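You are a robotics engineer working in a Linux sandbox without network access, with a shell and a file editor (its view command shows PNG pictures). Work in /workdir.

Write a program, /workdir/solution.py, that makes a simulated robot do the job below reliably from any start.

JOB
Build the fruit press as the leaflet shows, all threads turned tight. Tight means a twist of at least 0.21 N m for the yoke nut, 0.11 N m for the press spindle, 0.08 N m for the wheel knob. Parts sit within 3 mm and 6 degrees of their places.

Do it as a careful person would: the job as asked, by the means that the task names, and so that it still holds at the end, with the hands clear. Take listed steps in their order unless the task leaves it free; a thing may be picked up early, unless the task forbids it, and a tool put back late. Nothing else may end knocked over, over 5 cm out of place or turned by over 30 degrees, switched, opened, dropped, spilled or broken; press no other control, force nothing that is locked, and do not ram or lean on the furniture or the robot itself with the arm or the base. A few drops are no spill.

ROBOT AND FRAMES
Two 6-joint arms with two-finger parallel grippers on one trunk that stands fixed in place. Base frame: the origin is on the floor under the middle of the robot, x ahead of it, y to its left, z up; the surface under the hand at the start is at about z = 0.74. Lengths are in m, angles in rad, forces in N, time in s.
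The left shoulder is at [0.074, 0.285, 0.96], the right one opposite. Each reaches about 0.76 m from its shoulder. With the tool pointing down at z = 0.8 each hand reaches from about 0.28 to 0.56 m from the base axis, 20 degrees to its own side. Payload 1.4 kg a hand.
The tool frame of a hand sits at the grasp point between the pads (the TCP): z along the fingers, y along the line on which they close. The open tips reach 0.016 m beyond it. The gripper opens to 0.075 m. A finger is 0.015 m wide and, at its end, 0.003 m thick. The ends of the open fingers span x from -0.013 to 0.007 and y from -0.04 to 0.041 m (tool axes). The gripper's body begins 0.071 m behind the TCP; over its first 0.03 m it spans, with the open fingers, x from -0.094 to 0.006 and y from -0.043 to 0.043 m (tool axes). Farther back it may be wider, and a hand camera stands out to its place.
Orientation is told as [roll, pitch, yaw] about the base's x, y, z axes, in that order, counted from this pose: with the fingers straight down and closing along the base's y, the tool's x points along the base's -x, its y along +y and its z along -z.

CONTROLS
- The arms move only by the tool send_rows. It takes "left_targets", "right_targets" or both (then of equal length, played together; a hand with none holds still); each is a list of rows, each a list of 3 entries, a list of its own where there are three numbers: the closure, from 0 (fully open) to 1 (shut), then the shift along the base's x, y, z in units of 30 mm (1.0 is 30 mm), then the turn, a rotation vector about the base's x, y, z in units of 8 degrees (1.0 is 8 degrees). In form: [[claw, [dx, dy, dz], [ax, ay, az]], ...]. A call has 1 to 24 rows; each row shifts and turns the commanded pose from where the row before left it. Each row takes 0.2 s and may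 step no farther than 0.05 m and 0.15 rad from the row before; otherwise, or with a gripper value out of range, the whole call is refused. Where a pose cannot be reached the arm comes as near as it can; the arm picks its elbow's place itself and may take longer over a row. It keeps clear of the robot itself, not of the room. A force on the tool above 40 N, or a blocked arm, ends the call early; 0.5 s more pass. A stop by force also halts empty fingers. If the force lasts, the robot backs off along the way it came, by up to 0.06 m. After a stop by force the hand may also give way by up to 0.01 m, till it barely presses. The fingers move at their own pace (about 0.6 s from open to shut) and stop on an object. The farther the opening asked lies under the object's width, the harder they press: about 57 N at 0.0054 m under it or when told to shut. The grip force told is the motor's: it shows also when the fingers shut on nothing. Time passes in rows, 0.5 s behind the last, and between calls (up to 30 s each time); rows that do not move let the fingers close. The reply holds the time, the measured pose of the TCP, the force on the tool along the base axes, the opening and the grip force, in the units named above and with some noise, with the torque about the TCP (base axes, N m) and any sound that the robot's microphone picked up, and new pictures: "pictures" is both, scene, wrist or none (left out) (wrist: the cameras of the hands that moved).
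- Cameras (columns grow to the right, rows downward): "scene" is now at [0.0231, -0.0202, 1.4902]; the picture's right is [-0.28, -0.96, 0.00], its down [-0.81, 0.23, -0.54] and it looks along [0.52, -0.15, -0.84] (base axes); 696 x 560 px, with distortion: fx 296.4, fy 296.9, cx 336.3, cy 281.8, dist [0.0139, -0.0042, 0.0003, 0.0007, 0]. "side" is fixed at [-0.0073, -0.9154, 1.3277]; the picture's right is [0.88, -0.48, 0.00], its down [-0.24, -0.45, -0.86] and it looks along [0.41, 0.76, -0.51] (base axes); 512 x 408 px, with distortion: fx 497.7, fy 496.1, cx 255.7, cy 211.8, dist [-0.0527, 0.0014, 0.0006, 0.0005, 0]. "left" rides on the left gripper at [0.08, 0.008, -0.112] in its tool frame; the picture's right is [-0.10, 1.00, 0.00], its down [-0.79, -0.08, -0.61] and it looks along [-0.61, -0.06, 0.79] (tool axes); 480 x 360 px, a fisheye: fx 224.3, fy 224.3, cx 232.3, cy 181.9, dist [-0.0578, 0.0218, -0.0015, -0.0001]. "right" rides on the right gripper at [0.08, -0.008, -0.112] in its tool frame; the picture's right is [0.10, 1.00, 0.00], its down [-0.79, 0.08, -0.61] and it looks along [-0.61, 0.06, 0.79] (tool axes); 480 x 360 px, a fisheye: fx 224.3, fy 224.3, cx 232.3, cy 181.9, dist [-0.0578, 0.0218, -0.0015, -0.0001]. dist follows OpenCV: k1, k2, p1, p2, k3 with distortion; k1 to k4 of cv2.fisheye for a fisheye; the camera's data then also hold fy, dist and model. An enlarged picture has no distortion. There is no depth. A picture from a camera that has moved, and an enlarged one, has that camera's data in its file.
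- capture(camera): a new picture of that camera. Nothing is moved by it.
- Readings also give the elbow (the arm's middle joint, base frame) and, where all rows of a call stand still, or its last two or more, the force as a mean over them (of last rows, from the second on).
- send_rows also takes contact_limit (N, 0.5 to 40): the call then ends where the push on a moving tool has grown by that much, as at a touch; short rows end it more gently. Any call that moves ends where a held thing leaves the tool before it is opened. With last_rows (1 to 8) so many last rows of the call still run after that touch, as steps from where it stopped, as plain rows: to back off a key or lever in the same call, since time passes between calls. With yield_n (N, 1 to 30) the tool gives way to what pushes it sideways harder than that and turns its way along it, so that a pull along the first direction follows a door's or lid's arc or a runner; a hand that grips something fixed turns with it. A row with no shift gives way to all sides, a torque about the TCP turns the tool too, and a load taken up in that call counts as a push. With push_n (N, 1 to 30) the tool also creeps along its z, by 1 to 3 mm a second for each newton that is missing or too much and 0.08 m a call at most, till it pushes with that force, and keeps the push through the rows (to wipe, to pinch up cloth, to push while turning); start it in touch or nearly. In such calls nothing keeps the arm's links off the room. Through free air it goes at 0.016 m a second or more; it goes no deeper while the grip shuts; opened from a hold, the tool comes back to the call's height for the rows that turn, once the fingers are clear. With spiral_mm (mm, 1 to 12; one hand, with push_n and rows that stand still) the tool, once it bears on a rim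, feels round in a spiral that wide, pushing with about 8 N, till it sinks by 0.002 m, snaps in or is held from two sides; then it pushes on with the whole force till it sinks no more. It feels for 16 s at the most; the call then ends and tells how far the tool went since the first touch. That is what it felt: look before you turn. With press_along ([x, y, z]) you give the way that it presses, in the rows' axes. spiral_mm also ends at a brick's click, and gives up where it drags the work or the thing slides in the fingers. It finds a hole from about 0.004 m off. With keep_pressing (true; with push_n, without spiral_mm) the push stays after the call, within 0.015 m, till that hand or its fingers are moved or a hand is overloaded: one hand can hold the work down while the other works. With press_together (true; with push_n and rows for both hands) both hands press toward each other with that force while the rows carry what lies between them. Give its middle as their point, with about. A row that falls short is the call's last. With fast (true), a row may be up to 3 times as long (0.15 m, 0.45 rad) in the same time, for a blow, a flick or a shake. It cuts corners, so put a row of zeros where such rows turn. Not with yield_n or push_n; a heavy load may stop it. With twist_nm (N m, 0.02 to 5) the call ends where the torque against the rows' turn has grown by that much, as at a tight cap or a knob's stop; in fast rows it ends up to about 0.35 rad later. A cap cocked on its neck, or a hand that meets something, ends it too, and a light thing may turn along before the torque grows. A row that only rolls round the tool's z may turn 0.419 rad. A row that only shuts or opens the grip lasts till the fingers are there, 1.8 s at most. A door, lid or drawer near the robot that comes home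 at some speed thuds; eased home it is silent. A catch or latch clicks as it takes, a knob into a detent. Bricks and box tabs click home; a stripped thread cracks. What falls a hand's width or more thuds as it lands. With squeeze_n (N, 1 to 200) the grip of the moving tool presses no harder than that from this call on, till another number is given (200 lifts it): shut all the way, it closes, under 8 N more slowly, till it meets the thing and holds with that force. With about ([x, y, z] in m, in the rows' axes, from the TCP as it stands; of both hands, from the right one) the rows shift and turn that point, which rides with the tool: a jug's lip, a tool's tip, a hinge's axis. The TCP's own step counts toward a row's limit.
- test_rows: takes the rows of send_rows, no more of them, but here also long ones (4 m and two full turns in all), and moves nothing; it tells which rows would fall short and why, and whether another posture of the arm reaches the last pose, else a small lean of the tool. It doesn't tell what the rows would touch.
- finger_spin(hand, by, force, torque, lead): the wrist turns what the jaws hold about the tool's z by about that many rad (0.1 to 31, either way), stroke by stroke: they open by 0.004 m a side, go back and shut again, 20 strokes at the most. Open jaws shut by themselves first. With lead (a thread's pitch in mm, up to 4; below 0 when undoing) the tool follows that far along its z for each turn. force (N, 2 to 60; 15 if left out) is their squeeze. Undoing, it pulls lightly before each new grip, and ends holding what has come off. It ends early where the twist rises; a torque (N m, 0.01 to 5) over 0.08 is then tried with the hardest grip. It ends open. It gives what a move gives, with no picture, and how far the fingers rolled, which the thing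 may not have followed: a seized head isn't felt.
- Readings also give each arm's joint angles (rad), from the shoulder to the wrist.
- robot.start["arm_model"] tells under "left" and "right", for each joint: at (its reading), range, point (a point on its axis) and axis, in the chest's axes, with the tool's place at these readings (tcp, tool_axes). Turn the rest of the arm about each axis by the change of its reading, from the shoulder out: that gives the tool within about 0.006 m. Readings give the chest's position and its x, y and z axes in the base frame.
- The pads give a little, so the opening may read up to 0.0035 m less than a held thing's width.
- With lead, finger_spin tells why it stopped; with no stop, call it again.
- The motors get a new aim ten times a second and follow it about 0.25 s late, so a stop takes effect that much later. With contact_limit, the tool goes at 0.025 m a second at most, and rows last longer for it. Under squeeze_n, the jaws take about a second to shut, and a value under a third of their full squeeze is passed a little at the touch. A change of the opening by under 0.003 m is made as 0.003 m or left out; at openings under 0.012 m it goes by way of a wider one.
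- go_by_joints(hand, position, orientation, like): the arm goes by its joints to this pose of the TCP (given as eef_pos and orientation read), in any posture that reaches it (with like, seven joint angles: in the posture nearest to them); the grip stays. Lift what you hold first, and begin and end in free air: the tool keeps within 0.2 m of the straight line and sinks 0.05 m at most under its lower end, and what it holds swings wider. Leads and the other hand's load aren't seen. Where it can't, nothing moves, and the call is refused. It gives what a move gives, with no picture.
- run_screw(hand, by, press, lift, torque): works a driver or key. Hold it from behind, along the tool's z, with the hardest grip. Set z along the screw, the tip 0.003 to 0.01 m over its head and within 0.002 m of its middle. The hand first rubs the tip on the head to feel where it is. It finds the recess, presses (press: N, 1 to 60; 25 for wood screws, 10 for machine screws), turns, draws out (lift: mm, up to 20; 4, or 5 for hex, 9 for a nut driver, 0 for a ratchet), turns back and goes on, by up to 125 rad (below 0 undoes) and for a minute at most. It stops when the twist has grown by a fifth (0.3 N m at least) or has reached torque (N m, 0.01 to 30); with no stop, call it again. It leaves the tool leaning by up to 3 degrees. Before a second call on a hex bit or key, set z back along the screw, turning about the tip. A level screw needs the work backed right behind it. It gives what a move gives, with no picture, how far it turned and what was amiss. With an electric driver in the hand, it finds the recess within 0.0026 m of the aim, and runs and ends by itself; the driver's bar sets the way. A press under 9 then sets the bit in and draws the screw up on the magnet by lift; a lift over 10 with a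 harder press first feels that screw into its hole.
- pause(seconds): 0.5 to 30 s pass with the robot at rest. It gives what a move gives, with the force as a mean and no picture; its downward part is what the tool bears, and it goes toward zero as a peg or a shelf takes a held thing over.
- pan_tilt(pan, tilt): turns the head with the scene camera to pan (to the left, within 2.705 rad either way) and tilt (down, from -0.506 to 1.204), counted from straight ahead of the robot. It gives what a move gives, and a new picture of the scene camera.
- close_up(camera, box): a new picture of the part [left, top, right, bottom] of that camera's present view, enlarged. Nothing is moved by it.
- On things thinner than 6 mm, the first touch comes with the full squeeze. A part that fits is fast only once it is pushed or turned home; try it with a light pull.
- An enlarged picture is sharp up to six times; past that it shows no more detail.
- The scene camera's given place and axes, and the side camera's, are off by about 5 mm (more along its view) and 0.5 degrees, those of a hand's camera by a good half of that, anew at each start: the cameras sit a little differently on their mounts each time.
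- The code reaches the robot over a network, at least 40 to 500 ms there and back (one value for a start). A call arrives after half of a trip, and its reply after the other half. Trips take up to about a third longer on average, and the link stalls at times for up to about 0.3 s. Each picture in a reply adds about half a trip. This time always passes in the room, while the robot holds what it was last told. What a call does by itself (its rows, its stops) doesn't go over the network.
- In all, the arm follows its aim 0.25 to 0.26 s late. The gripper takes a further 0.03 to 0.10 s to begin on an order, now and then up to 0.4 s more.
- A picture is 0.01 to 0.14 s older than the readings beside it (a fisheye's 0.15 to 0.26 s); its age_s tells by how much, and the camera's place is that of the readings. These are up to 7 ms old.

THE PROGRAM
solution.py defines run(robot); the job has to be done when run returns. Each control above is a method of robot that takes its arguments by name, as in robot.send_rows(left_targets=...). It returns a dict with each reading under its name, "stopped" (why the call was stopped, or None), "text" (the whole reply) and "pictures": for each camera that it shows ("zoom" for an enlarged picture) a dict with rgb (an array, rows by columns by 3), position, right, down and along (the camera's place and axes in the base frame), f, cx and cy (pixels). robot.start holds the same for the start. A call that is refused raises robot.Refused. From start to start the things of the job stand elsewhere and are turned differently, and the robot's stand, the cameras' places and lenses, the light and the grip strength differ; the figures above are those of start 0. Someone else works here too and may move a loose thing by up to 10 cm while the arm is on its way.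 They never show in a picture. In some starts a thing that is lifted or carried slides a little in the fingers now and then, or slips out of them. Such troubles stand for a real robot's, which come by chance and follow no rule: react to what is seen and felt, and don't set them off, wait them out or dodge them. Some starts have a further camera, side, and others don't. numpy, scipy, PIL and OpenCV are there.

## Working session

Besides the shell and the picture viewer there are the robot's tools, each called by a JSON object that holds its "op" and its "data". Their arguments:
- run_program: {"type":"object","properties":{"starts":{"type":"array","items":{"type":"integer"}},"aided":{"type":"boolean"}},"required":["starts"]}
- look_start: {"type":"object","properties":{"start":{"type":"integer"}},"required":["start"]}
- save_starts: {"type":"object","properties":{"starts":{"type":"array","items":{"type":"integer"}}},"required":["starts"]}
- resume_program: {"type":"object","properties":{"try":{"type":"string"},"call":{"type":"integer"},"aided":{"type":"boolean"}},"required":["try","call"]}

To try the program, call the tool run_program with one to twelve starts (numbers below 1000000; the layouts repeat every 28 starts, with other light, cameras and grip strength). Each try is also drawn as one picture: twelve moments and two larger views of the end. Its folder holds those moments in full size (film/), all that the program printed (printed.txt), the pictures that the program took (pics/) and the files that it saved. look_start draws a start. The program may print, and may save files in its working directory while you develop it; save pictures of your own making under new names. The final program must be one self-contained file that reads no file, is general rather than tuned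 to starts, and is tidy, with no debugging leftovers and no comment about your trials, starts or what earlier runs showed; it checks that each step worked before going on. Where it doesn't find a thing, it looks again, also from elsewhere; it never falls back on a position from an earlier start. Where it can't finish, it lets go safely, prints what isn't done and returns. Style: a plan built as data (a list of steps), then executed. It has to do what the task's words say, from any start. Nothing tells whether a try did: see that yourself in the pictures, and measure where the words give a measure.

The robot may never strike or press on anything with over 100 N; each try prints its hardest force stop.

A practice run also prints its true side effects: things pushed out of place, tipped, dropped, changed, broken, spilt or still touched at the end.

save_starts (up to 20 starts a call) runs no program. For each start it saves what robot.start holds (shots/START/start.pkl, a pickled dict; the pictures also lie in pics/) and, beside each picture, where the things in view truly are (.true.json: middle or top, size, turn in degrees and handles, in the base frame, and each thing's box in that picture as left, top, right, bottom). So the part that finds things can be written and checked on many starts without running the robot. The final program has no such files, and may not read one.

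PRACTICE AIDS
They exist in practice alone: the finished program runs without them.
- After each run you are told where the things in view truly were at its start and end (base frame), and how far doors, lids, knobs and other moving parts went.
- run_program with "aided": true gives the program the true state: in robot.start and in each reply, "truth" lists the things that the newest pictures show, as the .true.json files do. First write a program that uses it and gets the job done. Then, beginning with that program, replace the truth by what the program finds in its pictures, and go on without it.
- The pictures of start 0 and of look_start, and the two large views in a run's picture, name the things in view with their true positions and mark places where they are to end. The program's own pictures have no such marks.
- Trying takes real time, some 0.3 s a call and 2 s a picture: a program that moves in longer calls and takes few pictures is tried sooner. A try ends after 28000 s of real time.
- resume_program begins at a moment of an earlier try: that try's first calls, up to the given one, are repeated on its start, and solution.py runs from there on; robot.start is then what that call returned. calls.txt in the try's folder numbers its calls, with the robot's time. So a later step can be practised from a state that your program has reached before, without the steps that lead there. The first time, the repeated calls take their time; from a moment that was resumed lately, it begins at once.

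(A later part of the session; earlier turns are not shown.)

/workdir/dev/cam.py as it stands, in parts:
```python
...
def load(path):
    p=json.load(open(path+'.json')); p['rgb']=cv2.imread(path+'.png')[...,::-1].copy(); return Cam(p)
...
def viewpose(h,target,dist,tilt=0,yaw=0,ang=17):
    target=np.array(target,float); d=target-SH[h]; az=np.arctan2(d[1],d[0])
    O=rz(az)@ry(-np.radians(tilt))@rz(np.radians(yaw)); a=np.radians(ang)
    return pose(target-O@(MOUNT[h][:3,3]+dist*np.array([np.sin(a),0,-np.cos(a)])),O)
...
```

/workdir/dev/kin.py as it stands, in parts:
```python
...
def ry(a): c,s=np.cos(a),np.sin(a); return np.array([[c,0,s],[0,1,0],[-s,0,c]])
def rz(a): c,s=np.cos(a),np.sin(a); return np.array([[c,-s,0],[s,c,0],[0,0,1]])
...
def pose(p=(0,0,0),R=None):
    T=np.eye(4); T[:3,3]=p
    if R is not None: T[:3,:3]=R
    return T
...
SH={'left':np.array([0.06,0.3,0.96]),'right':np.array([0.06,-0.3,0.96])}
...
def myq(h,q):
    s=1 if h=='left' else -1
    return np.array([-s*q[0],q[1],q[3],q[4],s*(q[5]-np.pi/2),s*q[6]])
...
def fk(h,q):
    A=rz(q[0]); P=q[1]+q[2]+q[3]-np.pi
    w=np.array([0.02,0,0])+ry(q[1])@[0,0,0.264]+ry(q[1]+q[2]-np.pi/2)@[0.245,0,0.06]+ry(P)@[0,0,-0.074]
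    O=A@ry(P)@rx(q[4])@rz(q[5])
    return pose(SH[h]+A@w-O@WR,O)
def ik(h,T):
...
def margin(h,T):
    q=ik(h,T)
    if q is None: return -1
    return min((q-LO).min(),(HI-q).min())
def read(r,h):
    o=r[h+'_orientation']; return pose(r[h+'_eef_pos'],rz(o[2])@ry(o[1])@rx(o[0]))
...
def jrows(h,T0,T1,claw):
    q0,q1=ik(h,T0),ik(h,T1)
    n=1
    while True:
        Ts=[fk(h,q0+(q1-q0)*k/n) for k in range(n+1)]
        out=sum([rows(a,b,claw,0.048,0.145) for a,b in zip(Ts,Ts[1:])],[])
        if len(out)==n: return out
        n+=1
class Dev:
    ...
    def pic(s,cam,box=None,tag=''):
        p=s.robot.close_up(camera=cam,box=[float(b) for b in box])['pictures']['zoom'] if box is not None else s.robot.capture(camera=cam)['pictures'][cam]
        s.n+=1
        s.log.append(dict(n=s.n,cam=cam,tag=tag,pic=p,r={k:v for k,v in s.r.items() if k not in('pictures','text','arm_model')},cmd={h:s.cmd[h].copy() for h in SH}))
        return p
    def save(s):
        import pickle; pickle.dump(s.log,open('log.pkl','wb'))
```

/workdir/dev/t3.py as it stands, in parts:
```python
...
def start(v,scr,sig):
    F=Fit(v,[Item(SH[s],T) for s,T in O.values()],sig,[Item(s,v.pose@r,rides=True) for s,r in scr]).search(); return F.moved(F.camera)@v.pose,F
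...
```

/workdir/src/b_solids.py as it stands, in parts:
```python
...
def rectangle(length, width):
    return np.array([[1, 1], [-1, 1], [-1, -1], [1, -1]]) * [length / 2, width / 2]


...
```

View /workdir/v/a.png

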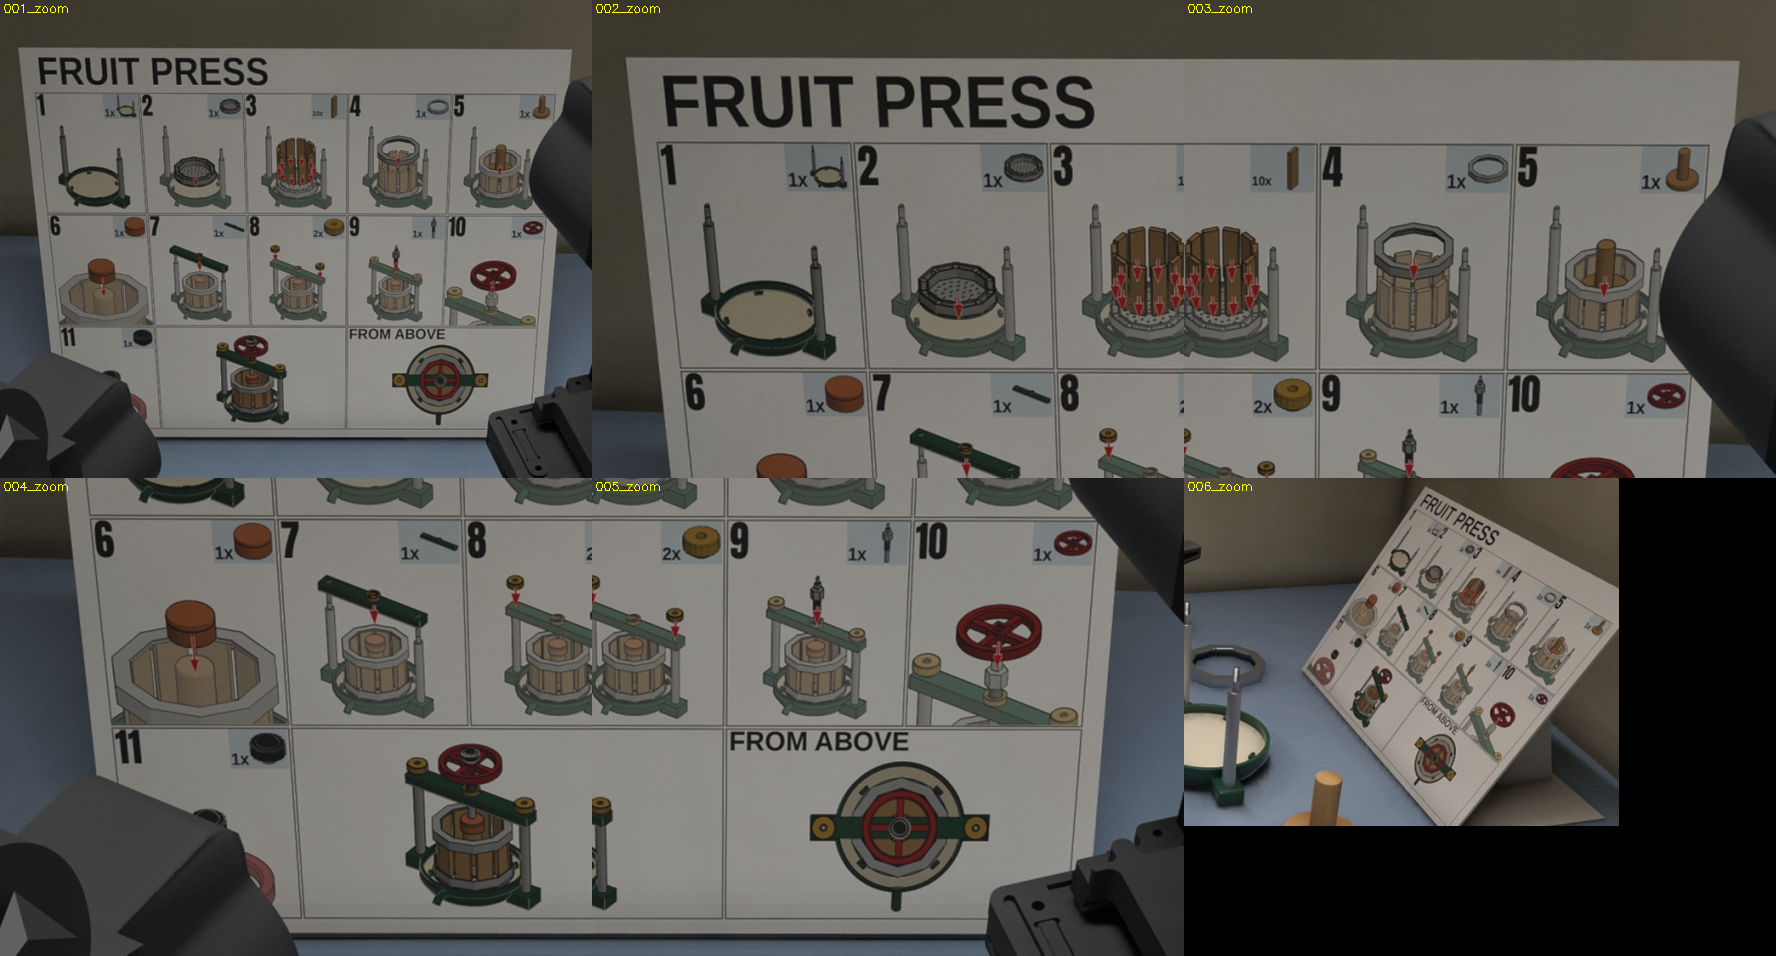

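View /workdir/v/b.png

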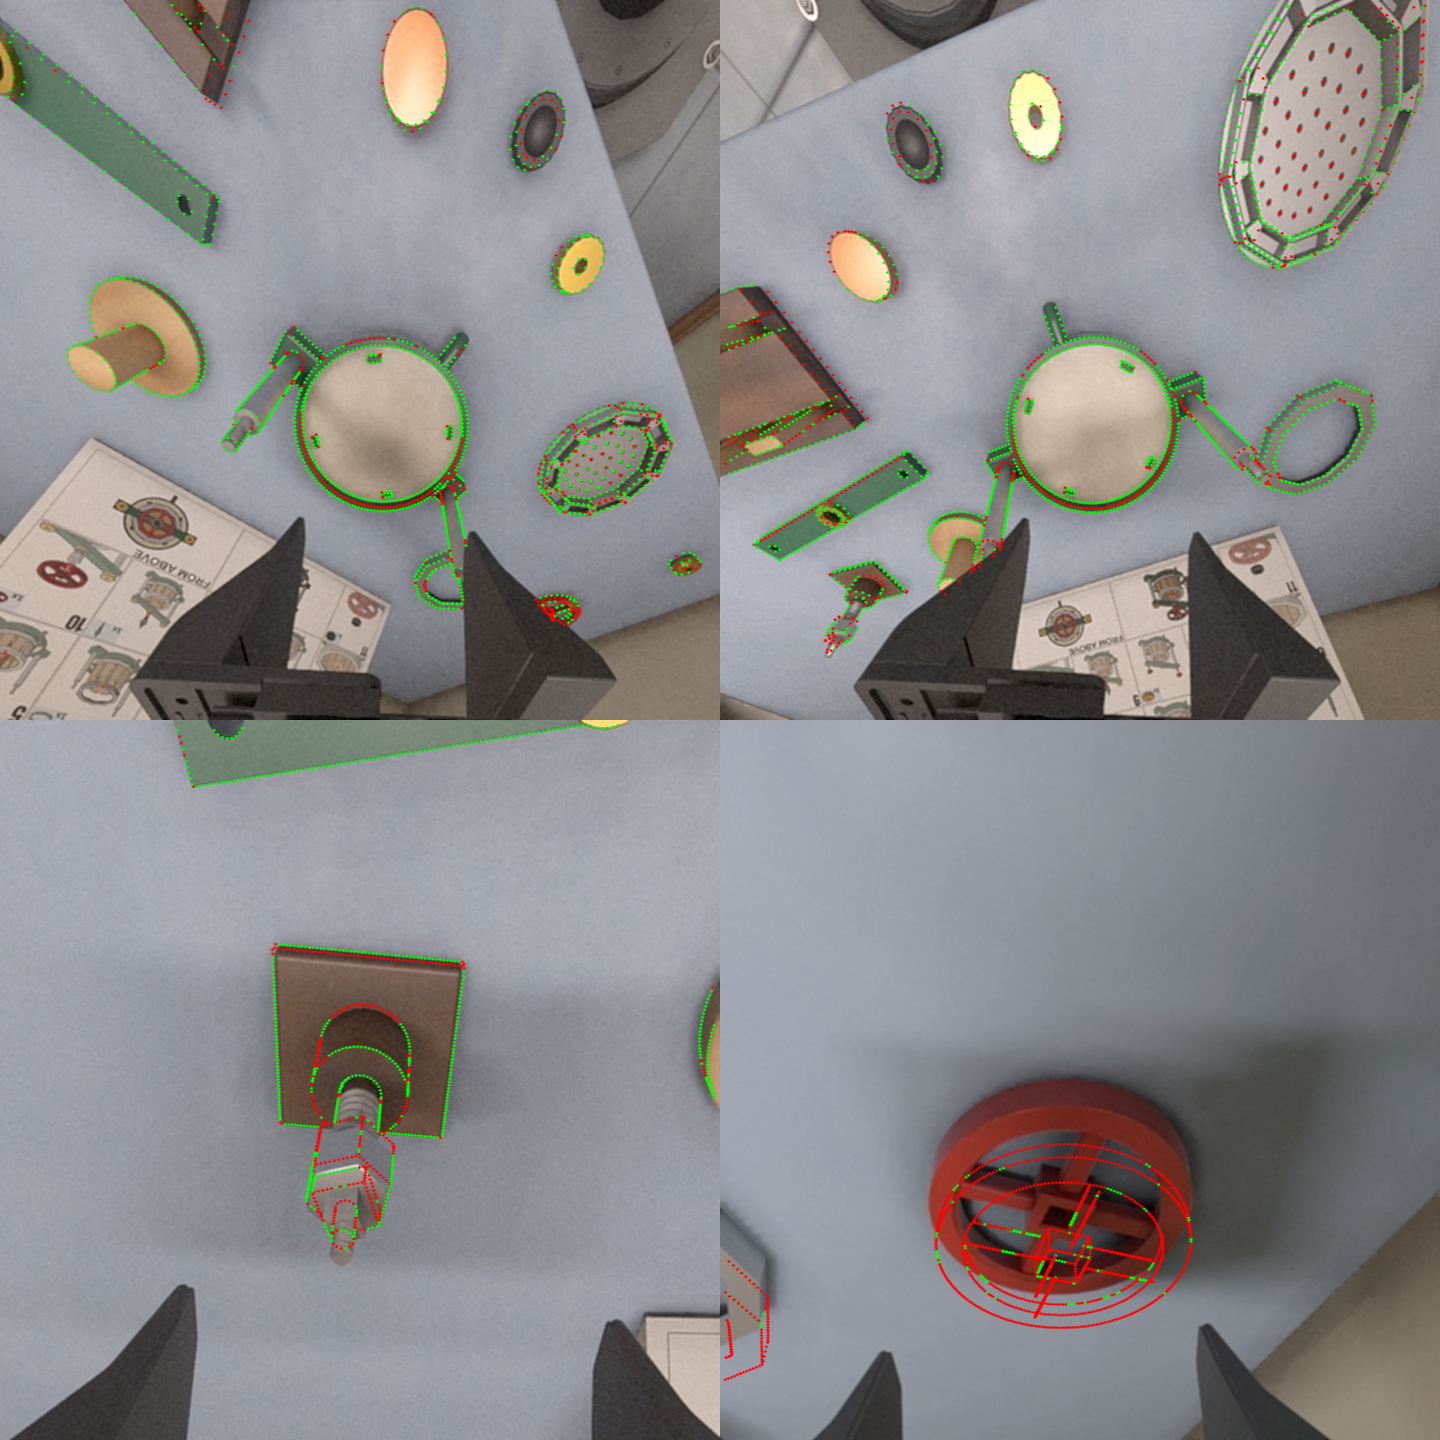

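```bash
cd /workdir; python3 - <<'E'
import json,glob,pickle
for s in range(0,4):
    t=json.load(open(glob.glob(f'shots/{s}/pics/*scene.true.json')[0]))
    print(s, [ (x['name'] if 'name' in x else x) for x in (t if isinstance(t,list) else t['things'])][:2], (t if isinstance(t,list) else t['things'])[0])
E
cat > solution.py <<'E'
import sys,pickle
sys.path.insert(0,'/workdir/dev')
from kin import *
from cam import *
def both(D,T,**k):
    rw={h:jrows(h,D.cmd[h],T[h],0) for h in T}
    n=max(len(r) for r in rw.values())
    for h in rw: rw[h]=rw[h]+[[0,[0,0,0],[0,0,0]]]*(n-len(rw[h]))
    for i in range(0,n,24):
        D.r=D.robot.send_rows(**{h+'_targets':rw[h][i:i+24] for h in rw},**k)
        if D.r['stopped']: print('STOP',D.r['stopped'])
    for h in T: D.cmd[h]=T[h].copy()
    rec(D,n)
def rec(D,n): D.mv.append(dict(n=n,cmd={h:D.cmd[h].copy() for h in SH},r={k:v for k,v in D.r.items() if k not in('pictures','text','arm_model','truth')}))
def run(robot):
    D=Dev(robot); D.mv=[]; rec(D,0); rng=np.random.default_rng(1)
    tr=robot.start['truth']; base=np.array([t for t in tr if 'press base' in str(t)][0]['middle']); base[2]=0.76
    for az,r,z,tilt in((0.3,0.36,0.98,0),(0.1,0.5,0.97,30),(0.0,0.30,0.96,5)):
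        q={h:ik(h,pose(SH[h]*[1,1,0]+[r*np.cos(az),(-1 if h=='left' else 1)*r*np.sin(az),z],rz((-1 if h=='left' else 1)*az)@ry(-np.radians(tilt)))) for h in SH}
        both(D,{h:fk(h,q[h]) for h in SH})
        D.r=robot.pause(seconds=2); rec(D,0)
        d={h:np.zeros(6) for h in SH}
        for i in range(45):
            for h in SH:
                while True:
                    e=0.8*d[h]+rng.normal(size=6)*rng.choice([0.006,0.015,0.03])*[1,.7,.7,1.5,1.5,1.5]
                    if margin(h,fk(h,q[h]+e))>0.02 and fk(h,q[h]+e)[2,3]>0.945: break
                d[h]=e
            both(D,{h:fk(h,q[h]+d[h]) for h in SH})
            if i%15==7: D.r=robot.pause(seconds=1); rec(D,0)
    park={'left':fk('left',np.array([0.1,-0.3,0.97,1.37,0,0])),'right':fk('right',np.array([-0.3,-0.3,0.97,1.37,0,0]))}
    both(D,park)
    for h in SH:
        k=0
        while k<16:
            tgt=base+([0.0,0.1,0] if h=='left' else [-0.08,-0.08,0])+rng.normal(size=3)*[.05,.05,0]
            T=viewpose(h,tgt,rng.uniform(.30,.38),rng.uniform(0,45),rng.uniform(-70,70))
            if margin(h,T)<0.08 or T[2,3]<0.96: continue
            k+=1
            both(D,{h:T}); D.pic(h); D.log[-1]['mv']=len(D.mv)-1
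            if k%4==0:
                q=ik(h,T)
                for s in(1,-1):
                    both(D,{h:fk(h,q+s*0.05*np.array([1,-1,1,1,1,1]))}); both(D,{h:T}); D.pic(h); D.log[-1]['mv']=len(D.mv)-1
        both(D,{h:park[h]})
    D.save(); pickle.dump((D.mv,tr),open('mv.pkl','wb'))
E
```

```text
0 ['press base', 'sieve base'] {'name': 'press base', 'centre': [0.521, -0.126, 0.826], 'size': [0.22, 0.185, 0.172], 'yaw': -106.0, 'tilt': 0, 'foot_top_z': [0.74, 0.912], 'box': [282, 234, 358, 300]}
1 ['press base', 'sieve base'] {'name': 'press base', 'centre': [0.449, -0.215, 0.826], 'size': [0.22, 0.185, 0.172], 'yaw': -100.0, 'tilt': 0, 'foot_top_z': [0.74, 0.912], 'box': [294, 236, 374, 312]}
2 ['press base', 'sieve base'] {'name': 'press base', 'centre': [0.446, -0.197, 0.826], 'size': [0.22, 0.185, 0.172], 'yaw': -91.0, 'tilt': 0, 'foot_top_z': [0.74, 0.912], 'box': [278, 229, 357, 308]}
3 ['press base', 'sieve base'] {'name': 'press base', 'centre': [0.52, -0.077, 0.826], 'size': [0.22, 0.185, 0.172], 'yaw': -108.0, 'tilt': 0, 'foot_top_z': [0.74, 0.912], 'box': [295, 271, 361, 326]}
```

```bash
cd /workdir; sed -i "s/\[0\]\['middle'\]/[0]['centre']/" solution.py
```

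```text
(no output)
```

{"op": "run_program", "data": {"starts": [0,1,2,3], "aided": true}}

```text
start 0: the program ran to its end; ended at 311 s after 265 calls; force stops 0; side effects: none; picture: runs/010_start0/film.png
truly, at the start (base frame, m): press base middle [0.521, -0.126, 0.826], turned -106.0 degrees; sieve base middle [0.468, 0.095, 0.749], turned 91.0 degrees; beech stave middle [0.324, -0.293, 0.786], turned -19.0 degrees; beech stave middle [0.306, -0.345, 0.786], turned -19.0 degrees; beech stave middle [0.289, -0.397, 0.786], turned -19.0 degrees; beech stave middle [0.271, -0.449, 0.786], turned -19.0 degrees; beech stave middle [0.254, -0.501, 0.786], turned -19.0 degrees; beech stave middle [0.377, -0.311, 0.786], turned -19.0 degrees; beech stave middle [0.359, -0.363, 0.786], turned -19.0 degrees; beech stave middle [0.342, -0.415, 0.786], turned -19.0 degrees; beech stave middle [0.324, -0.467, 0.786], turned -19.0 degrees; beech stave middle [0.307, -0.519, 0.786], turned -19.0 degrees; top hoop middle [0.692, 0.064, 0.747], turned -122.0 degrees; press block middle [0.55, -0.335, 0.782], turned -47.0 degrees; thrust cap middle [0.349, -0.192, 0.748], turned -121.0 degrees; press yoke middle [0.438, -0.398, 0.752], turned -99.0 degrees
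truly, at the end (base frame, m): press base middle [0.521, -0.126, 0.826], turned -106.0 degrees; sieve base middle [0.468, 0.095, 0.749], turned 91.0 degrees; beech stave middle [0.324, -0.293, 0.786], turned -19.0 degrees; beech stave middle [0.306, -0.345, 0.786], turned -19.0 degrees; beech stave middle [0.289, -0.397, 0.786], turned -19.0 degrees; beech stave middle [0.271, -0.449, 0.786], turned -19.0 degrees; beech stave middle [0.254, -0.501, 0.786], turned -19.0 degrees; beech stave middle [0.377, -0.311, 0.786], turned -19.0 degrees; beech stave middle [0.359, -0.363, 0.786], turned -19.0 degrees; beech stave middle [0.342, -0.415, 0.786], turned -19.0 degrees; beech stave middle [0.324, -0.467, 0.786], turned -19.0 degrees; beech stave middle [0.307, -0.519, 0.786], turned -19.0 degrees; top hoop middle [0.692, 0.064, 0.747], turned -122.0 degrees; press block middle [0.55, -0.335, 0.782], turned -47.0 degrees; thrust cap middle [0.349, -0.192, 0.748], turned -121.0 degrees; press yoke middle [0.438, -0.398, 0.752], turned -99.0 degrees

start 1: the program ran to its end; ended at 239 s after 265 calls; force stops 0; side effects: none; picture: runs/010_start1/film.png
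truly, at the start (base frame, m): press base middle [0.449, -0.215, 0.826], turned -100.0 degrees; sieve base middle [0.427, 0.054, 0.749], turned -83.0 degrees; beech stave middle [0.217, -0.398, 0.786], turned -20.0 degrees; beech stave middle [0.198, -0.449, 0.786], turned -20.0 degrees; beech stave middle [0.179, -0.501, 0.786], turned -20.0 degrees; beech stave middle [0.159, -0.552, 0.786], turned -20.0 degrees; beech stave middle [0.14, -0.604, 0.786], turned -20.0 degrees; beech stave middle [0.269, -0.417, 0.786], turned -20.0 degrees; beech stave middle [0.25, -0.469, 0.786], turned -20.0 degrees; beech stave middle [0.231, -0.52, 0.786], turned -20.0 degrees; beech stave middle [0.212, -0.572, 0.786], turned -20.0 degrees; beech stave middle [0.193, -0.623, 0.786], turned -20.0 degrees; top hoop middle [0.675, 0.004, 0.747], turned -78.0 degrees; press block middle [0.503, -0.428, 0.782], turned 110.0 degrees; thrust cap middle [0.21, -0.287, 0.748], turned -113.0 degrees; press yoke middle [0.316, -0.471, 0.752], turned -93.0 degrees
truly, at the end (base frame, m): press base middle [0.449, -0.215, 0.826], turned -100.0 degrees; sieve base middle [0.427, 0.054, 0.749], turned -83.0 degrees; beech stave middle [0.217, -0.398, 0.786], turned -20.0 degrees; beech stave middle [0.198, -0.449, 0.786], turned -20.0 degrees; beech stave middle [0.179, -0.501, 0.786], turned -20.0 degrees; beech stave middle [0.159, -0.552, 0.786], turned -20.0 degrees; beech stave middle [0.14, -0.604, 0.786], turned -20.0 degrees; beech stave middle [0.269, -0.417, 0.786], turned -20.0 degrees; beech stave middle [0.25, -0.469, 0.786], turned -20.0 degrees; beech stave middle [0.231, -0.52, 0.786], turned -20.0 degrees; beech stave middle [0.212, -0.572, 0.786], turned -20.0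 degrees; beech stave middle [0.193, -0.623, 0.786], turned -20.0 degrees; top hoop middle [0.675, 0.004, 0.747], turned -78.0 degrees; press block middle [0.503, -0.428, 0.782], turned 110.0 degrees; thrust cap middle [0.21, -0.287, 0.748], turned -113.0 degrees; press yoke middle [0.316, -0.471, 0.752], turned -93.0 degrees

start 2: the program ran to its end; ended at 226 s after 265 calls; force stops 0; side effects: none; picture: runs/010_start2/film.png
truly, at the start (base frame, m): press base middle [0.446, -0.197, 0.826], turned -91.0 degrees; sieve base middle [0.41, 0.061, 0.749], turned -99.0 degrees; beech stave middle [0.225, -0.325, 0.786], turned -19.0 degrees; beech stave middle [0.207, -0.377, 0.786], turned -19.0 degrees; beech stave middle [0.189, -0.429, 0.786], turned -19.0 degrees; beech stave middle [0.171, -0.481, 0.786], turned -19.0 degrees; beech stave middle [0.153, -0.533, 0.786], turned -19.0 degrees; beech stave middle [0.277, -0.343, 0.786], turned -19.0 degrees; beech stave middle [0.26, -0.395, 0.786], turned -19.0 degrees; beech stave middle [0.242, -0.447, 0.786], turned -19.0 degrees; beech stave middle [0.224, -0.499, 0.786], turned -19.0 degrees; beech stave middle [0.206, -0.551, 0.786], turned -19.0 degrees; top hoop middle [0.598, 0.056, 0.747], turned 101.0 degrees; press block middle [0.489, -0.438, 0.782], turned -177.0 degrees; thrust cap middle [0.255, -0.255, 0.748], turned -90.0 degrees; press yoke middle [0.321, -0.468, 0.752], turned -97.0 degrees
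truly, at the end (base frame, m): press base middle [0.446, -0.197, 0.826], turned -91.0 degrees; sieve base middle [0.41, 0.061, 0.749], turned -99.0 degrees; beech stave middle [0.225, -0.325, 0.786], turned -19.0 degrees; beech stave middle [0.207, -0.377, 0.786], turned -19.0 degrees; beech stave middle [0.189, -0.429, 0.786], turned -19.0 degrees; beech stave middle [0.171, -0.481, 0.786], turned -19.0 degrees; beech stave middle [0.153, -0.533, 0.786], turned -19.0 degrees; beech stave middle [0.277, -0.343, 0.786], turned -19.0 degrees; beech stave middle [0.26, -0.395, 0.786], turned -19.0 degrees; beech stave middle [0.242, -0.447, 0.786], turned -19.0 degrees; beech stave middle [0.224, -0.499, 0.786], turned -19.0 degrees; beech stave middle [0.206, -0.551, 0.786], turned -19.0 degrees; top hoop middle [0.598, 0.056, 0.747], turned 101.0 degrees; press block middle [0.489, -0.438, 0.782], turned -177.0 degrees; thrust cap middle [0.255, -0.255, 0.748], turned -90.0 degrees; press yoke middle [0.321, -0.468, 0.752], turned -97.0 degrees

start 3: the program ran to its end; ended at 323 s after 265 calls; force stops 0; side effects: none; picture: runs/010_start3/film.png
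truly, at the start (base frame, m): press base middle [0.52, -0.077, 0.826], turned -108.0 degrees; sieve base middle [0.502, 0.156, 0.749], turned -109.0 degrees; beech stave middle [0.323, -0.235, 0.786], turned -17.0 degrees; beech stave middle [0.307, -0.288, 0.786], turned -17.0 degrees; beech stave middle [0.291, -0.341, 0.786], turned -17.0 degrees; beech stave middle [0.275, -0.393, 0.786], turned -17.0 degrees; beech stave middle [0.259, -0.446, 0.786], turned -17.0 degrees; beech stave middle [0.376, -0.252, 0.786], turned -17.0 degrees; beech stave middle [0.36, -0.304, 0.786], turned -17.0 degrees; beech stave middle [0.344, -0.357, 0.786], turned -17.0 degrees; beech stave middle [0.328, -0.41, 0.786], turned -17.0 degrees; beech stave middle [0.313, -0.462, 0.786], turned -17.0 degrees; top hoop middle [0.753, 0.199, 0.747], turned -138.0 degrees; press block middle [0.579, -0.389, 0.782], turned 125.0 degrees; thrust cap middle [0.341, -0.133, 0.748], turned -67.0 degrees; press yoke middle [0.425, -0.323, 0.752], turned -106.0 degrees
truly, at the end (base frame, m): press base middle [0.52, -0.077, 0.826], turned -108.0 degrees; sieve base middle [0.502, 0.156, 0.749], turned -109.0 degrees; beech stave middle [0.323, -0.235, 0.786], turned -17.0 degrees; beech stave middle [0.307, -0.288, 0.786], turned -17.0 degrees; beech stave middle [0.291, -0.341, 0.786], turned -17.0 degrees; beech stave middle [0.275, -0.393, 0.786], turned -17.0 degrees; beech stave middle [0.259, -0.446, 0.786], turned -17.0 degrees; beech stave middle [0.376, -0.252, 0.786], turned -17.0 degrees; beech stave middle [0.36, -0.304, 0.786], turned -17.0 degrees; beech stave middle [0.344, -0.357, 0.786], turned -17.0 degrees; beech stave middle [0.328, -0.41, 0.786], turned -17.0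 degrees; beech stave middle [0.313, -0.462, 0.786], turned -17.0 degrees; top hoop middle [0.753, 0.199, 0.747], turned -138.0 degrees; press block middle [0.579, -0.389, 0.782], turned 125.0 degrees; thrust cap middle [0.341, -0.133, 0.748], turned -67.0 degrees; press yoke middle [0.425, -0.323, 0.752], turned -106.0 degrees
```

```bash
cd /workdir/dev; cat > f1.py <<'E'
from kin import *
import pickle
S=200; 
img=np.full((S*6,S*8,3),255,'uint8')
for si,s in enumerate(range(4)):
  mv,tr=pickle.load(open(f'../runs/010_start{s}/mv.pkl','rb'))
  for hi,h in enumerate(SH):
    C=np.array([ik(h,m['cmd'][h]) for m in mv]); Q=np.array([myq(h,m['r'][h+'_joint angles']) for m in mv]); Q2=np.array([ik(h,read(m['r'],h)) for m in mv])
    if si==0: print(h,'ik-joint',(Q2-Q).mean(0),(Q2-Q).std(0))
    idx=np.r_[3:50,53:100,103:150]
    for j in range(6):
        x0,y0=(si*2+hi)*S,j*S
        cv2.rectangle(img,(x0,y0),(x0+S,y0+S),(0,0,0)); cv2.line(img,(x0,y0+S//2),(x0+S,y0+S//2),(200,200,200)); cv2.line(img,(x0+S//2,y0),(x0+S//2,y0+S),(200,200,200))
        for i in idx:
            u=C[i,j]-Q2[i-1,j]; v=C[i,j]-Q2[i,j]
            cv2.circle(img,(int(x0+S/2+np.clip(u/0.08,-1,1)*S/2),int(y0+S/2-np.clip(v/0.03,-1,1)*S/2)),2,[(255,0,0),(0,160,0),(0,0,255)][i//50],-1)
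cv2.imwrite('../v/a.png',img)
E
python3 f1.py
```

```text
left ik-joint [-0.0001 -0.0001  0.0003 -0.0001  0.      0.0001] [0.0007 0.001  0.0015 0.0012 0.0008 0.0008]
right ik-joint [ 0.      0.0002 -0.      0.0001  0.0002 -0.    ] [0.0009 0.001  0.0015 0.0013 0.0011 0.0008]
```

View /workdir/v/a.png

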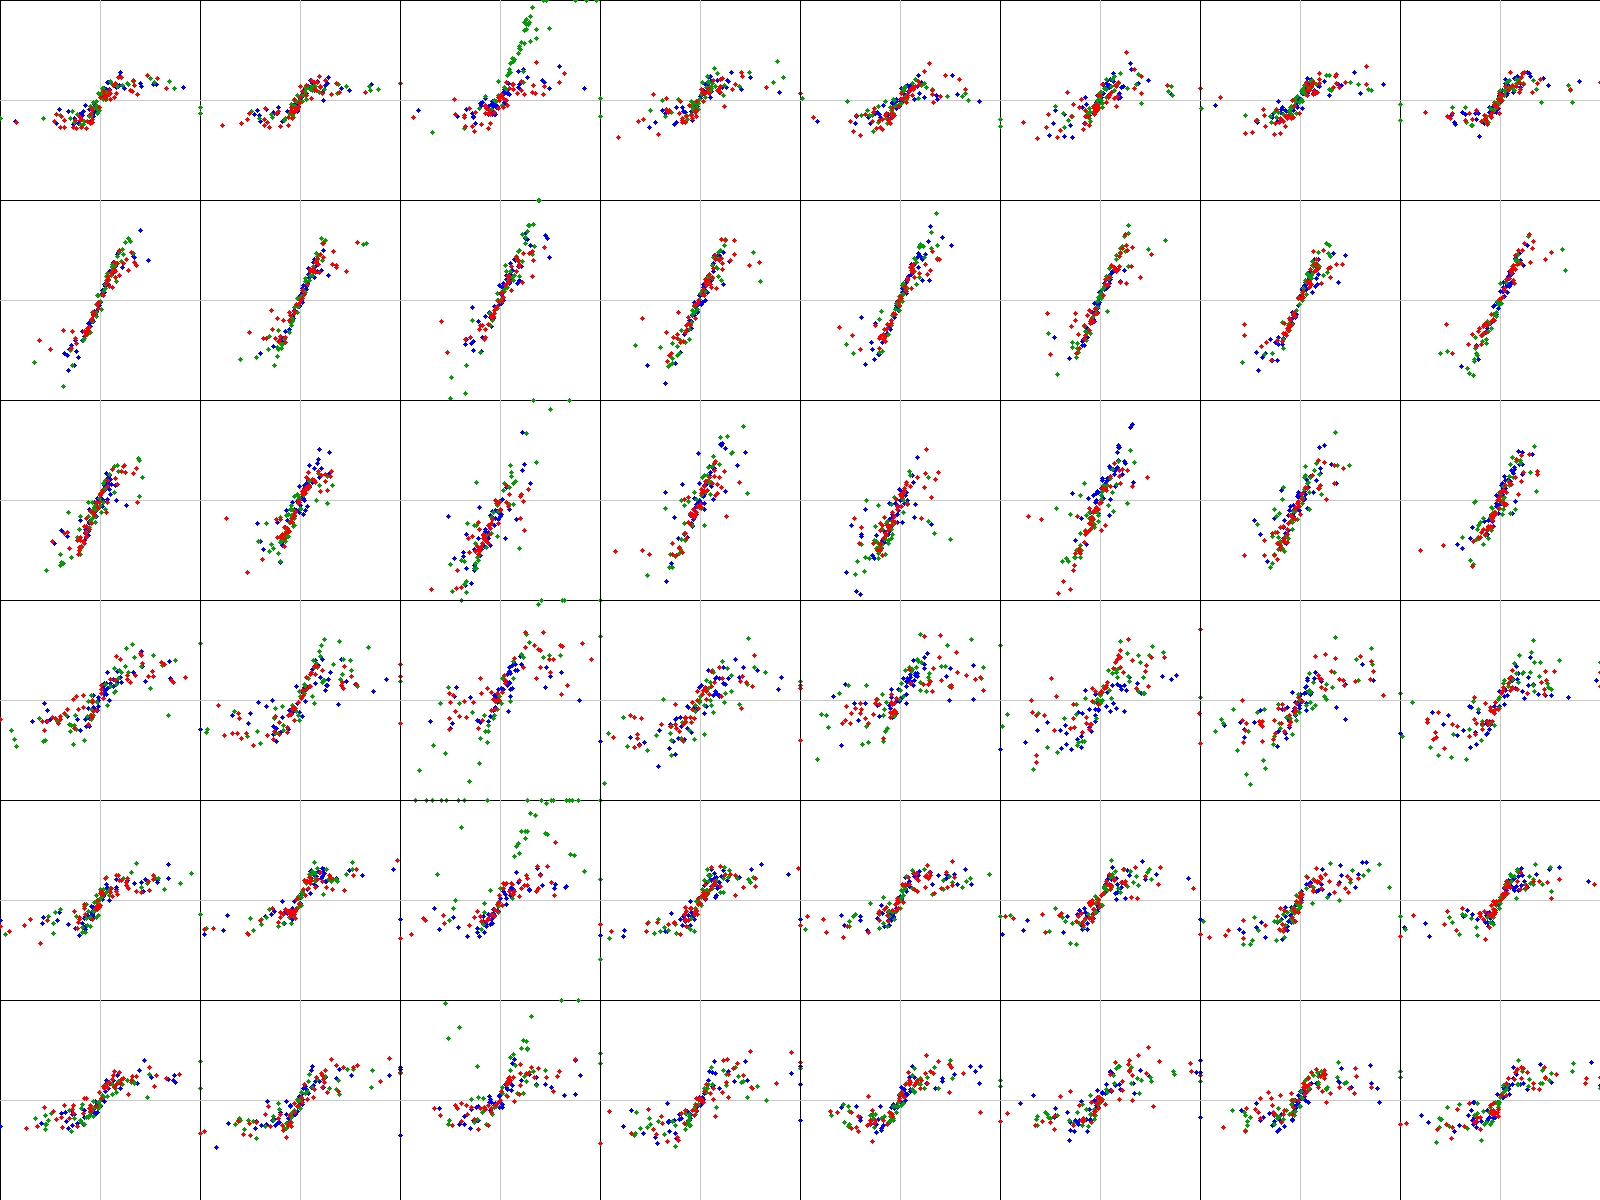

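```bash
cd /workdir/dev; cat > f2.py <<'E'
from kin import *
import pickle
for s in (0,2):
  mv,tr=pickle.load(open(f'../runs/010_start{s}/mv.pkl','rb'))
  h='right'
  C=np.array([ik(h,m['cmd'][h]) for m in mv]); Q=np.array([myq(h,m['r'][h+'_joint angles']) for m in mv]); Q2=np.array([ik(h,read(m['r'],h)) for m in mv])
  for i,m in enumerate(mv):
    if m['n']==0 and i and s==0: print(i,'pause dq',((Q[i]-Q[i-1])*1000).round(0),((Q2[i]-Q2[i-1])*1000).round(1),((read(m['r'],h)[:3,3]-read(mv[i-1]['r'],h)[:3,3])*1000).round(1))
  if s==0:
    for i in range(3,30): print(i,mv[i]['n'],mv[i]['r']['time'],'u',((C[i]-Q[i-1])*1000).round(0),'moved',((Q[i]-Q[i-1])*1000).round(0),'lag',((C[i]-Q[i])*1000).round(0))
mv,tr=pickle.load(open(f'../runs/010_start1/mv.pkl','rb'))
for i in range(50,58): print(mv[i]['r']['left_eef_pos'],mv[i]['cmd']['left'][:3,3],mv[i]['r']['left_force'],mv[i]['r']['stopped'])
E
python3 f2.py; sed -n 1,8p ../runs/010_start1/calls.txt | cut -c1-300; sed -n 50,53p ../runs/010_start1/calls.txt | cut -c1-600
```

```text
2 pause dq [0. 0. 0. 0. 0. 0.] [ 0.  -0.1  0.5 -0.4  0.   0. ] [ 0.   0.  -0.1]
11 pause dq [ 0.  0.  0.  0.  0. -1.] [-0.4  0.8 -1.2  0.4 -0.   0.4] [ 0.2 -0.1  0. ]
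27 pause dq [1. 0. 0. 0. 0. 0.] [ 0.3 -0.5  1.5 -1.  -0.  -0.3] [-0.1  0.1 -0.2]
43 pause dq [ 2. -1.  2.  0.  0.  0.] [ 0.5 -0.2  0.2 -0.1 -0.  -0.5] [-0.1  0.2  0. ]
52 pause dq [-3.  0.  0.  0.  0.  0.] [-2.3  0.3 -1.3  0.  -0.8 -1.4] [ 0.4 -1.2  0.3]
61 pause dq [-3. -1.  0.  0.  0.  0.] [-2.  -0.8 -1.2  1.9  0.  -1.7] [-0.2 -0.9  0.6]
77 pause dq [-1.  0.  0.  0.  0.  0.] [-0.1  1.1 -0.4  1.2 -0.2  0.2] [-0.2 -0.1 -0.5]
93 pause dq [1. 0. 0. 0. 0. 0.] [ 1.8 -0.4  0.3  0.1  0.1  0.1] [-0.2  0.9  0.1]
102 pause dq [0. 0. 2. 0. 2. 0.] [ 0.   0.4  0.1  1.5 -0.  -0. ] [-0.4  0.  -0.1]
111 pause dq [ 0.  0.  0. -2.  0.  0.] [-0.7  1.2 -1.4 -1.8  0.   0.7] [ 0.8 -0.2 -0.1]
127 pause dq [0. 0. 0. 0. 0. 0.] [-0.3  1.5 -1.1  1.6 -0.1  0.3] [-0.1 -0.1 -0.1]
143 pause dq [ 0.  0. -1.  0.  0.  0.] [ 0.9 -0.7 -0.6 -0.7 -0.1 -0.9] [0.3 0.3 0.3]
3 1 5.7 u [ 19.  23.  -7.   3.  20. -26.] moved [ 20.  15.  -5.   7.  11. -26.] lag [-1.  8. -2. -4.  9. -0.]
4 1 6.7 u [ -4.   5.   2.   5. -21. -11.] moved [ -4.   0.  -2.   2. -18.  -9.] lag [-0.  5.  4.  3. -3. -2.]
5 1 7.8 u [ 58.  17.  16. -22. -76.  15.] moved [ 53.   9.   2. -12. -66.   9.] lag [  5.   8.  14. -10. -10.   6.]
6 1 8.8 u [-8. -0. 16. 13. 13. -7.] moved [-4. -2.  5.  8.  7. -7.] lag [-4.  2. 11.  5.  6. -0.]
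7 1 9.8 u [-21.   0.   9. -19.  -8.  12.] moved [-17.   0.   0.  -8.  -3.   9.] lag [ -4.   0.   9. -11.  -5.   3.]
8 1 10.9 u [-37.  15.  10.  33.  -7. -58.] moved [-34.   4.   0.  33.   0. -51.] lag [-3. 11. 10. -0. -7. -7.]
9 1 12.0 u [-0.  4.  5. -2. 12. 19.] moved [ 2.  0.  7. -4.  5. 16.] lag [-2.  4. -2.  2.  7.  3.]
10 1 13.1 u [-26.   4. -12.  16.  14.  31.] moved [-24.   0.   0.   6.   7.  22.] lag [ -2.   4. -12.  10.   7.   9.]
11 0 15.0 u [ -2.   4. -12.  10.   7.   9.] moved [ 0.  0.  0.  0.  0. -1.] lag [ -2.   4. -12.  10.   7.  10.]
12 1 16.0 u [  1.   0. -10.   3.  17.  10.] moved [ 1.  0. -7.  3. 10.  7.] lag [ 0.  0. -3. -0.  7.  3.]
13 1 17.1 u [ 40. -12. -18.   6.  -5.  -1.] moved [ 37.  -2. -10.   2.  -5.  -2.] lag [  3. -10.  -8.   4.  -0.   1.]
14 1 18.2 u [-32. -10. -31. -53.  75.   6.] moved [-26.   0. -16. -49.  66.   3.] lag [ -6. -10. -15.  -4.   9.   3.]
15 1 19.2 u [ 20. -22. -32. -41. -14.  83.] moved [ 17.  -9. -21. -32. -14.  74.] lag [  3. -13. -11.  -9.  -0.   9.]
16 1 20.2 u [ 0. -8.  1. 20.  1. -5.] moved [ 0.  0. -3. 14.  0. -2.] lag [ 0. -8.  4.  6.  1. -3.]
17 1 21.3 u [-21. -31.  24.  70.  22.  -2.] moved [-17. -15.  15.  65.  16.   2.] lag [ -4. -16.   9.   5.   6.  -4.]
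18 1 22.4 u [ -1. -14.  24.  19. -61. -10.] moved [  0.  -4.  11.  16. -50.  -2.] lag [ -1. -10.  13.   3. -11.  -8.]
19 1 23.4 u [-33.   3.  -1.  -8. -60.  71.] moved [-30.   2.   2.  -4. -55.  64.] lag [-3.  1. -3. -4. -5.  7.]
20 1 24.7 u [-32.  -5.  -5. -27.  16. -28.] moved [-28.   0.   0. -24.   7. -20.] lag [-4. -5. -5. -3.  9. -8.]
21 1 25.9 u [ -9.  -8.   1.   2.  13. -67.] moved [ -7.  -2.   0.   0.   9. -55.] lag [ -2.  -6.   1.   2.   4. -12.]
22 1 26.9 u [ 10.  -0.  -4.  14.  12. -29.] moved [  4.   0.   0.   3.   7. -21.] lag [ 6. -0. -4. 11.  5. -8.]
23 1 28.0 u [20.  1. -5.  5. 20. -9.] moved [16.  2.  0.  0. 12. -5.] lag [ 4. -1. -5.  5.  8. -4.]
24 1 29.0 u [ 12.   7.  -6.  -7.  19. -25.] moved [ 10.   0.   0.  -5.  11. -17.] lag [ 2.  7. -6. -2.  8. -8.]
25 1 30.2 u [13.  7. -4. -1.  6.  2.] moved [7. 0. 0. 0. 3. 2.] lag [ 6.  7. -4. -1.  3. -0.]
26 1 31.2 u [ 34.  12.   4. -40.  40.  83.] moved [ 30.   0.   0. -35.  30.  73.] lag [ 4. 12.  4. -5. 10. 10.]
27 0 33.0 u [ 4. 12.  4. -5. 10. 10.] moved [1. 0. 0. 0. 0. 0.] lag [ 3. 12.  4. -5. 10. 10.]
28 1 34.1 u [23. 13.  8. 21.  2. 29.] moved [16.  2.  3. 14.  0. 24.] lag [ 7. 11.  5.  7.  2.  5.]
29 1 35.2 u [ 22.  11.  -1. -15.  -6. -17.] moved [ 16.   3.   0.  -5.   0. -12.] lag [  6.   8.  -1. -10.  -6.  -5.]
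[0.41, 0.2071, 0.9769] [0.4082 0.2064 0.9746] [-0.3, 0.5, 1.1] None
[0.5571, 0.248, 0.9726] [0.5575 0.2501 0.97  ] [-3.7, 1.0, -1.7] None
[0.5574, 0.2486, 0.9726] [0.5575 0.2501 0.97  ] [-1.8, -0.1, -0.6] None
[0.5594, 0.2473, 0.9736] [0.5594 0.2476 0.9753] [-0.2, -0.1, 0.8] None
[0.5674, 0.2424, 0.9775] [0.5765 0.2671 0.9829] [-4.3, -4.4, 0.8] None
[0.5664, 0.2432, 0.9774] [0.5699 0.2658 0.9761] [0.7, -3.6, 2.7] None
[0.5604, 0.2456, 0.9807] [0.5597 0.2825 0.9935] [2.2, -6.2, -0.4] None
[0.5605, 0.2446, 0.9808] [0.5639 0.2725 0.9957] [-1.1, -4.6, -2.6] None
1 1.8 s send_rows
2 4.4 s pause
3 5.2 s send_rows
4 6.0 s send_rows
5 6.8 s send_rows
6 7.6 s send_rows
7 8.4 s send_rows
8 9.2 s send_rows
50 46.7 s send_rows
51 48.2 s send_rows
52 50.8 s pause
53 51.7 s send_rows
```

```bash
cd /workdir/dev; cat > f3.py <<'E'
from kin import *
import pickle
from scipy.optimize import least_squares
def J(h,q):
    T=fk(h,q); return np.array([(fk(h,q+d)[:3,3]-T[:3,3])/1e-5 for d in np.eye(6)*1e-5]).T
allr=[]
for s in range(4):
  mv,tr=pickle.load(open(f'../runs/010_start{s}/mv.pkl','rb'))
  for h in SH:
    if (s,h)==(1,'left'): continue
    C=np.array([ik(h,m['cmd'][h]) for m in mv]); Q=np.array([myq(h,m['r'][h+'_joint angles']) for m in mv]); Q2=np.array([ik(h,read(m['r'],h)) for m in mv])
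    idx=np.array([i for i in np.r_[3:50,53:100,103:150] if mv[i]['n']])
    U=C[idx]-Q[idx-1]; L=C[idx]-Q[idx]; res=np.zeros_like(L); P=[]
    for j in range(6):
        f=lambda p: p[0]+p[1]*np.tanh((U[:,j]-p[0])/p[1]*p[2])-L[:,j]
        r=least_squares(f,[0,.01,1]); res[:,j]=r.fun; P.append(r.x)
    P=np.array(P); cart=np.array([J(h,Q[i])@r for i,r in zip(idx,res)])
    print(s,h,'off',(P[:,0]*1e3).round(1),'band',(P[:,1]*1e3).round(1),'slope',P[:,2].round(1),'res',(res.std(0)*1e3).round(1),'cart',(cart.std(0)*1e3).round(2))
    allr.append(np.c_[res,np.r_[res[:1],res[:-1]],C[idx]-C[idx-1]])
A=np.vstack(allr); print(np.corrcoef(A.T)[:6].round(2))
E
python3 f3.py
```

```text
0 left off [-0.7 -1.1 -3.3  1.2 -0.7  0.4] band [ 5.4 15.7 10.9  8.1  6.4  6. ] slope [0.5 1.1 0.8 0.6 0.6 0.5] res [1.8 2.4 2.9 3.2 2.1 2.1] cart [0.72 0.73 1.01]
0 right off [-0.4  0.7 -2.6  0.4  0.5 -0.3] band [ 4.5 14.1 10.4  7.9  6.8  7.7] slope [0.7 1.  0.9 0.9 0.9 0.5] res [1.7 2.3 2.9 3.3 2.  2.3] cart [0.6  0.6  0.99]
1 right off [ 0.3 -1.4 -1.6 -2.3 -0.9 -0.8] band [ 4.7 15.1 13.6  8.9  7.7  7.6] slope [0.9 1.  0.8 0.5 0.7 0.6] res [2.3 3.  5.  4.  2.1 2.9] cart [0.98 0.9  1.27]
2 left off [-0.9  0.9 -5.8  2.1  0.2  0.3] band [ 4.5 14.9  8.5  6.3  6.2  6.1] slope [0.6 1.  1.  0.8 0.8 0.7] res [2.4 2.8 4.6 4.  2.  2.6] cart [0.91 0.96 1.07]
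2 right off [-0.5  0.  -2.1 -0.3 -0.1  0.7] band [ 5.7 14.1 13.5  9.2  6.2  6.5] slope [0.5 1.  0.9 0.6 0.8 0.6] res [2.8 3.1 5.2 5.  2.4 3. ] cart [1.13 1.06 1.19]
3 left off [-0.1 -1.6 -1.9 -1.5 -1.5  0.5] band [ 5.3 13.7 10.7  8.8  7.9  5.2] slope [0.5 1.  0.9 0.5 0.6 0.7] res [2.  2.5 3.8 4.3 2.3 2.3] cart [0.74 0.68 1.02]
3 right off [-0.  -0.5 -1.2 -1.  -0.4  0.2] band [ 5.2 16.1 12.8  7.6  6.1  6.4] slope [0.9 1.  0.8 0.8 0.8 0.7] res [1.9 2.3 3.4 3.6 2.1 2.3] cart [0.76 0.76 1.05]
[[ 1.    0.03 -0.02 -0.01 -0.33 -0.51  0.29  0.   -0.02  0.02 -0.06 -0.27  0.09 -0.02 -0.02 -0.04 -0.01  0.01]
 [ 0.03  1.   -0.44  0.31  0.01 -0.02  0.05  0.16 -0.23  0.06 -0.06 -0.09  0.06  0.01 -0.08 -0.   -0.04  0.08]
 [-0.02 -0.44  1.   -0.57 -0.02  0.02 -0.03 -0.17  0.28 -0.16  0.07  0.03 -0.05 -0.02  0.1   0.07  0.02  0.03]
 [-0.01  0.31 -0.57  1.    0.03 -0.01  0.04  0.02 -0.21  0.2  -0.06 -0.03 -0.03 -0.03 -0.04  0.02 -0.03 -0.03]
 [-0.33  0.01 -0.02  0.03  1.    0.27 -0.03  0.03 -0.01 -0.01  0.02  0.03  0.01 -0.02  0.04  0.11 -0.02 -0.05]
 [-0.51 -0.02  0.02 -0.01  0.27  1.   -0.28 -0.   -0.    0.    0.    0.21 -0.02 -0.04  0.    0.06 -0.11  0.03]]
```

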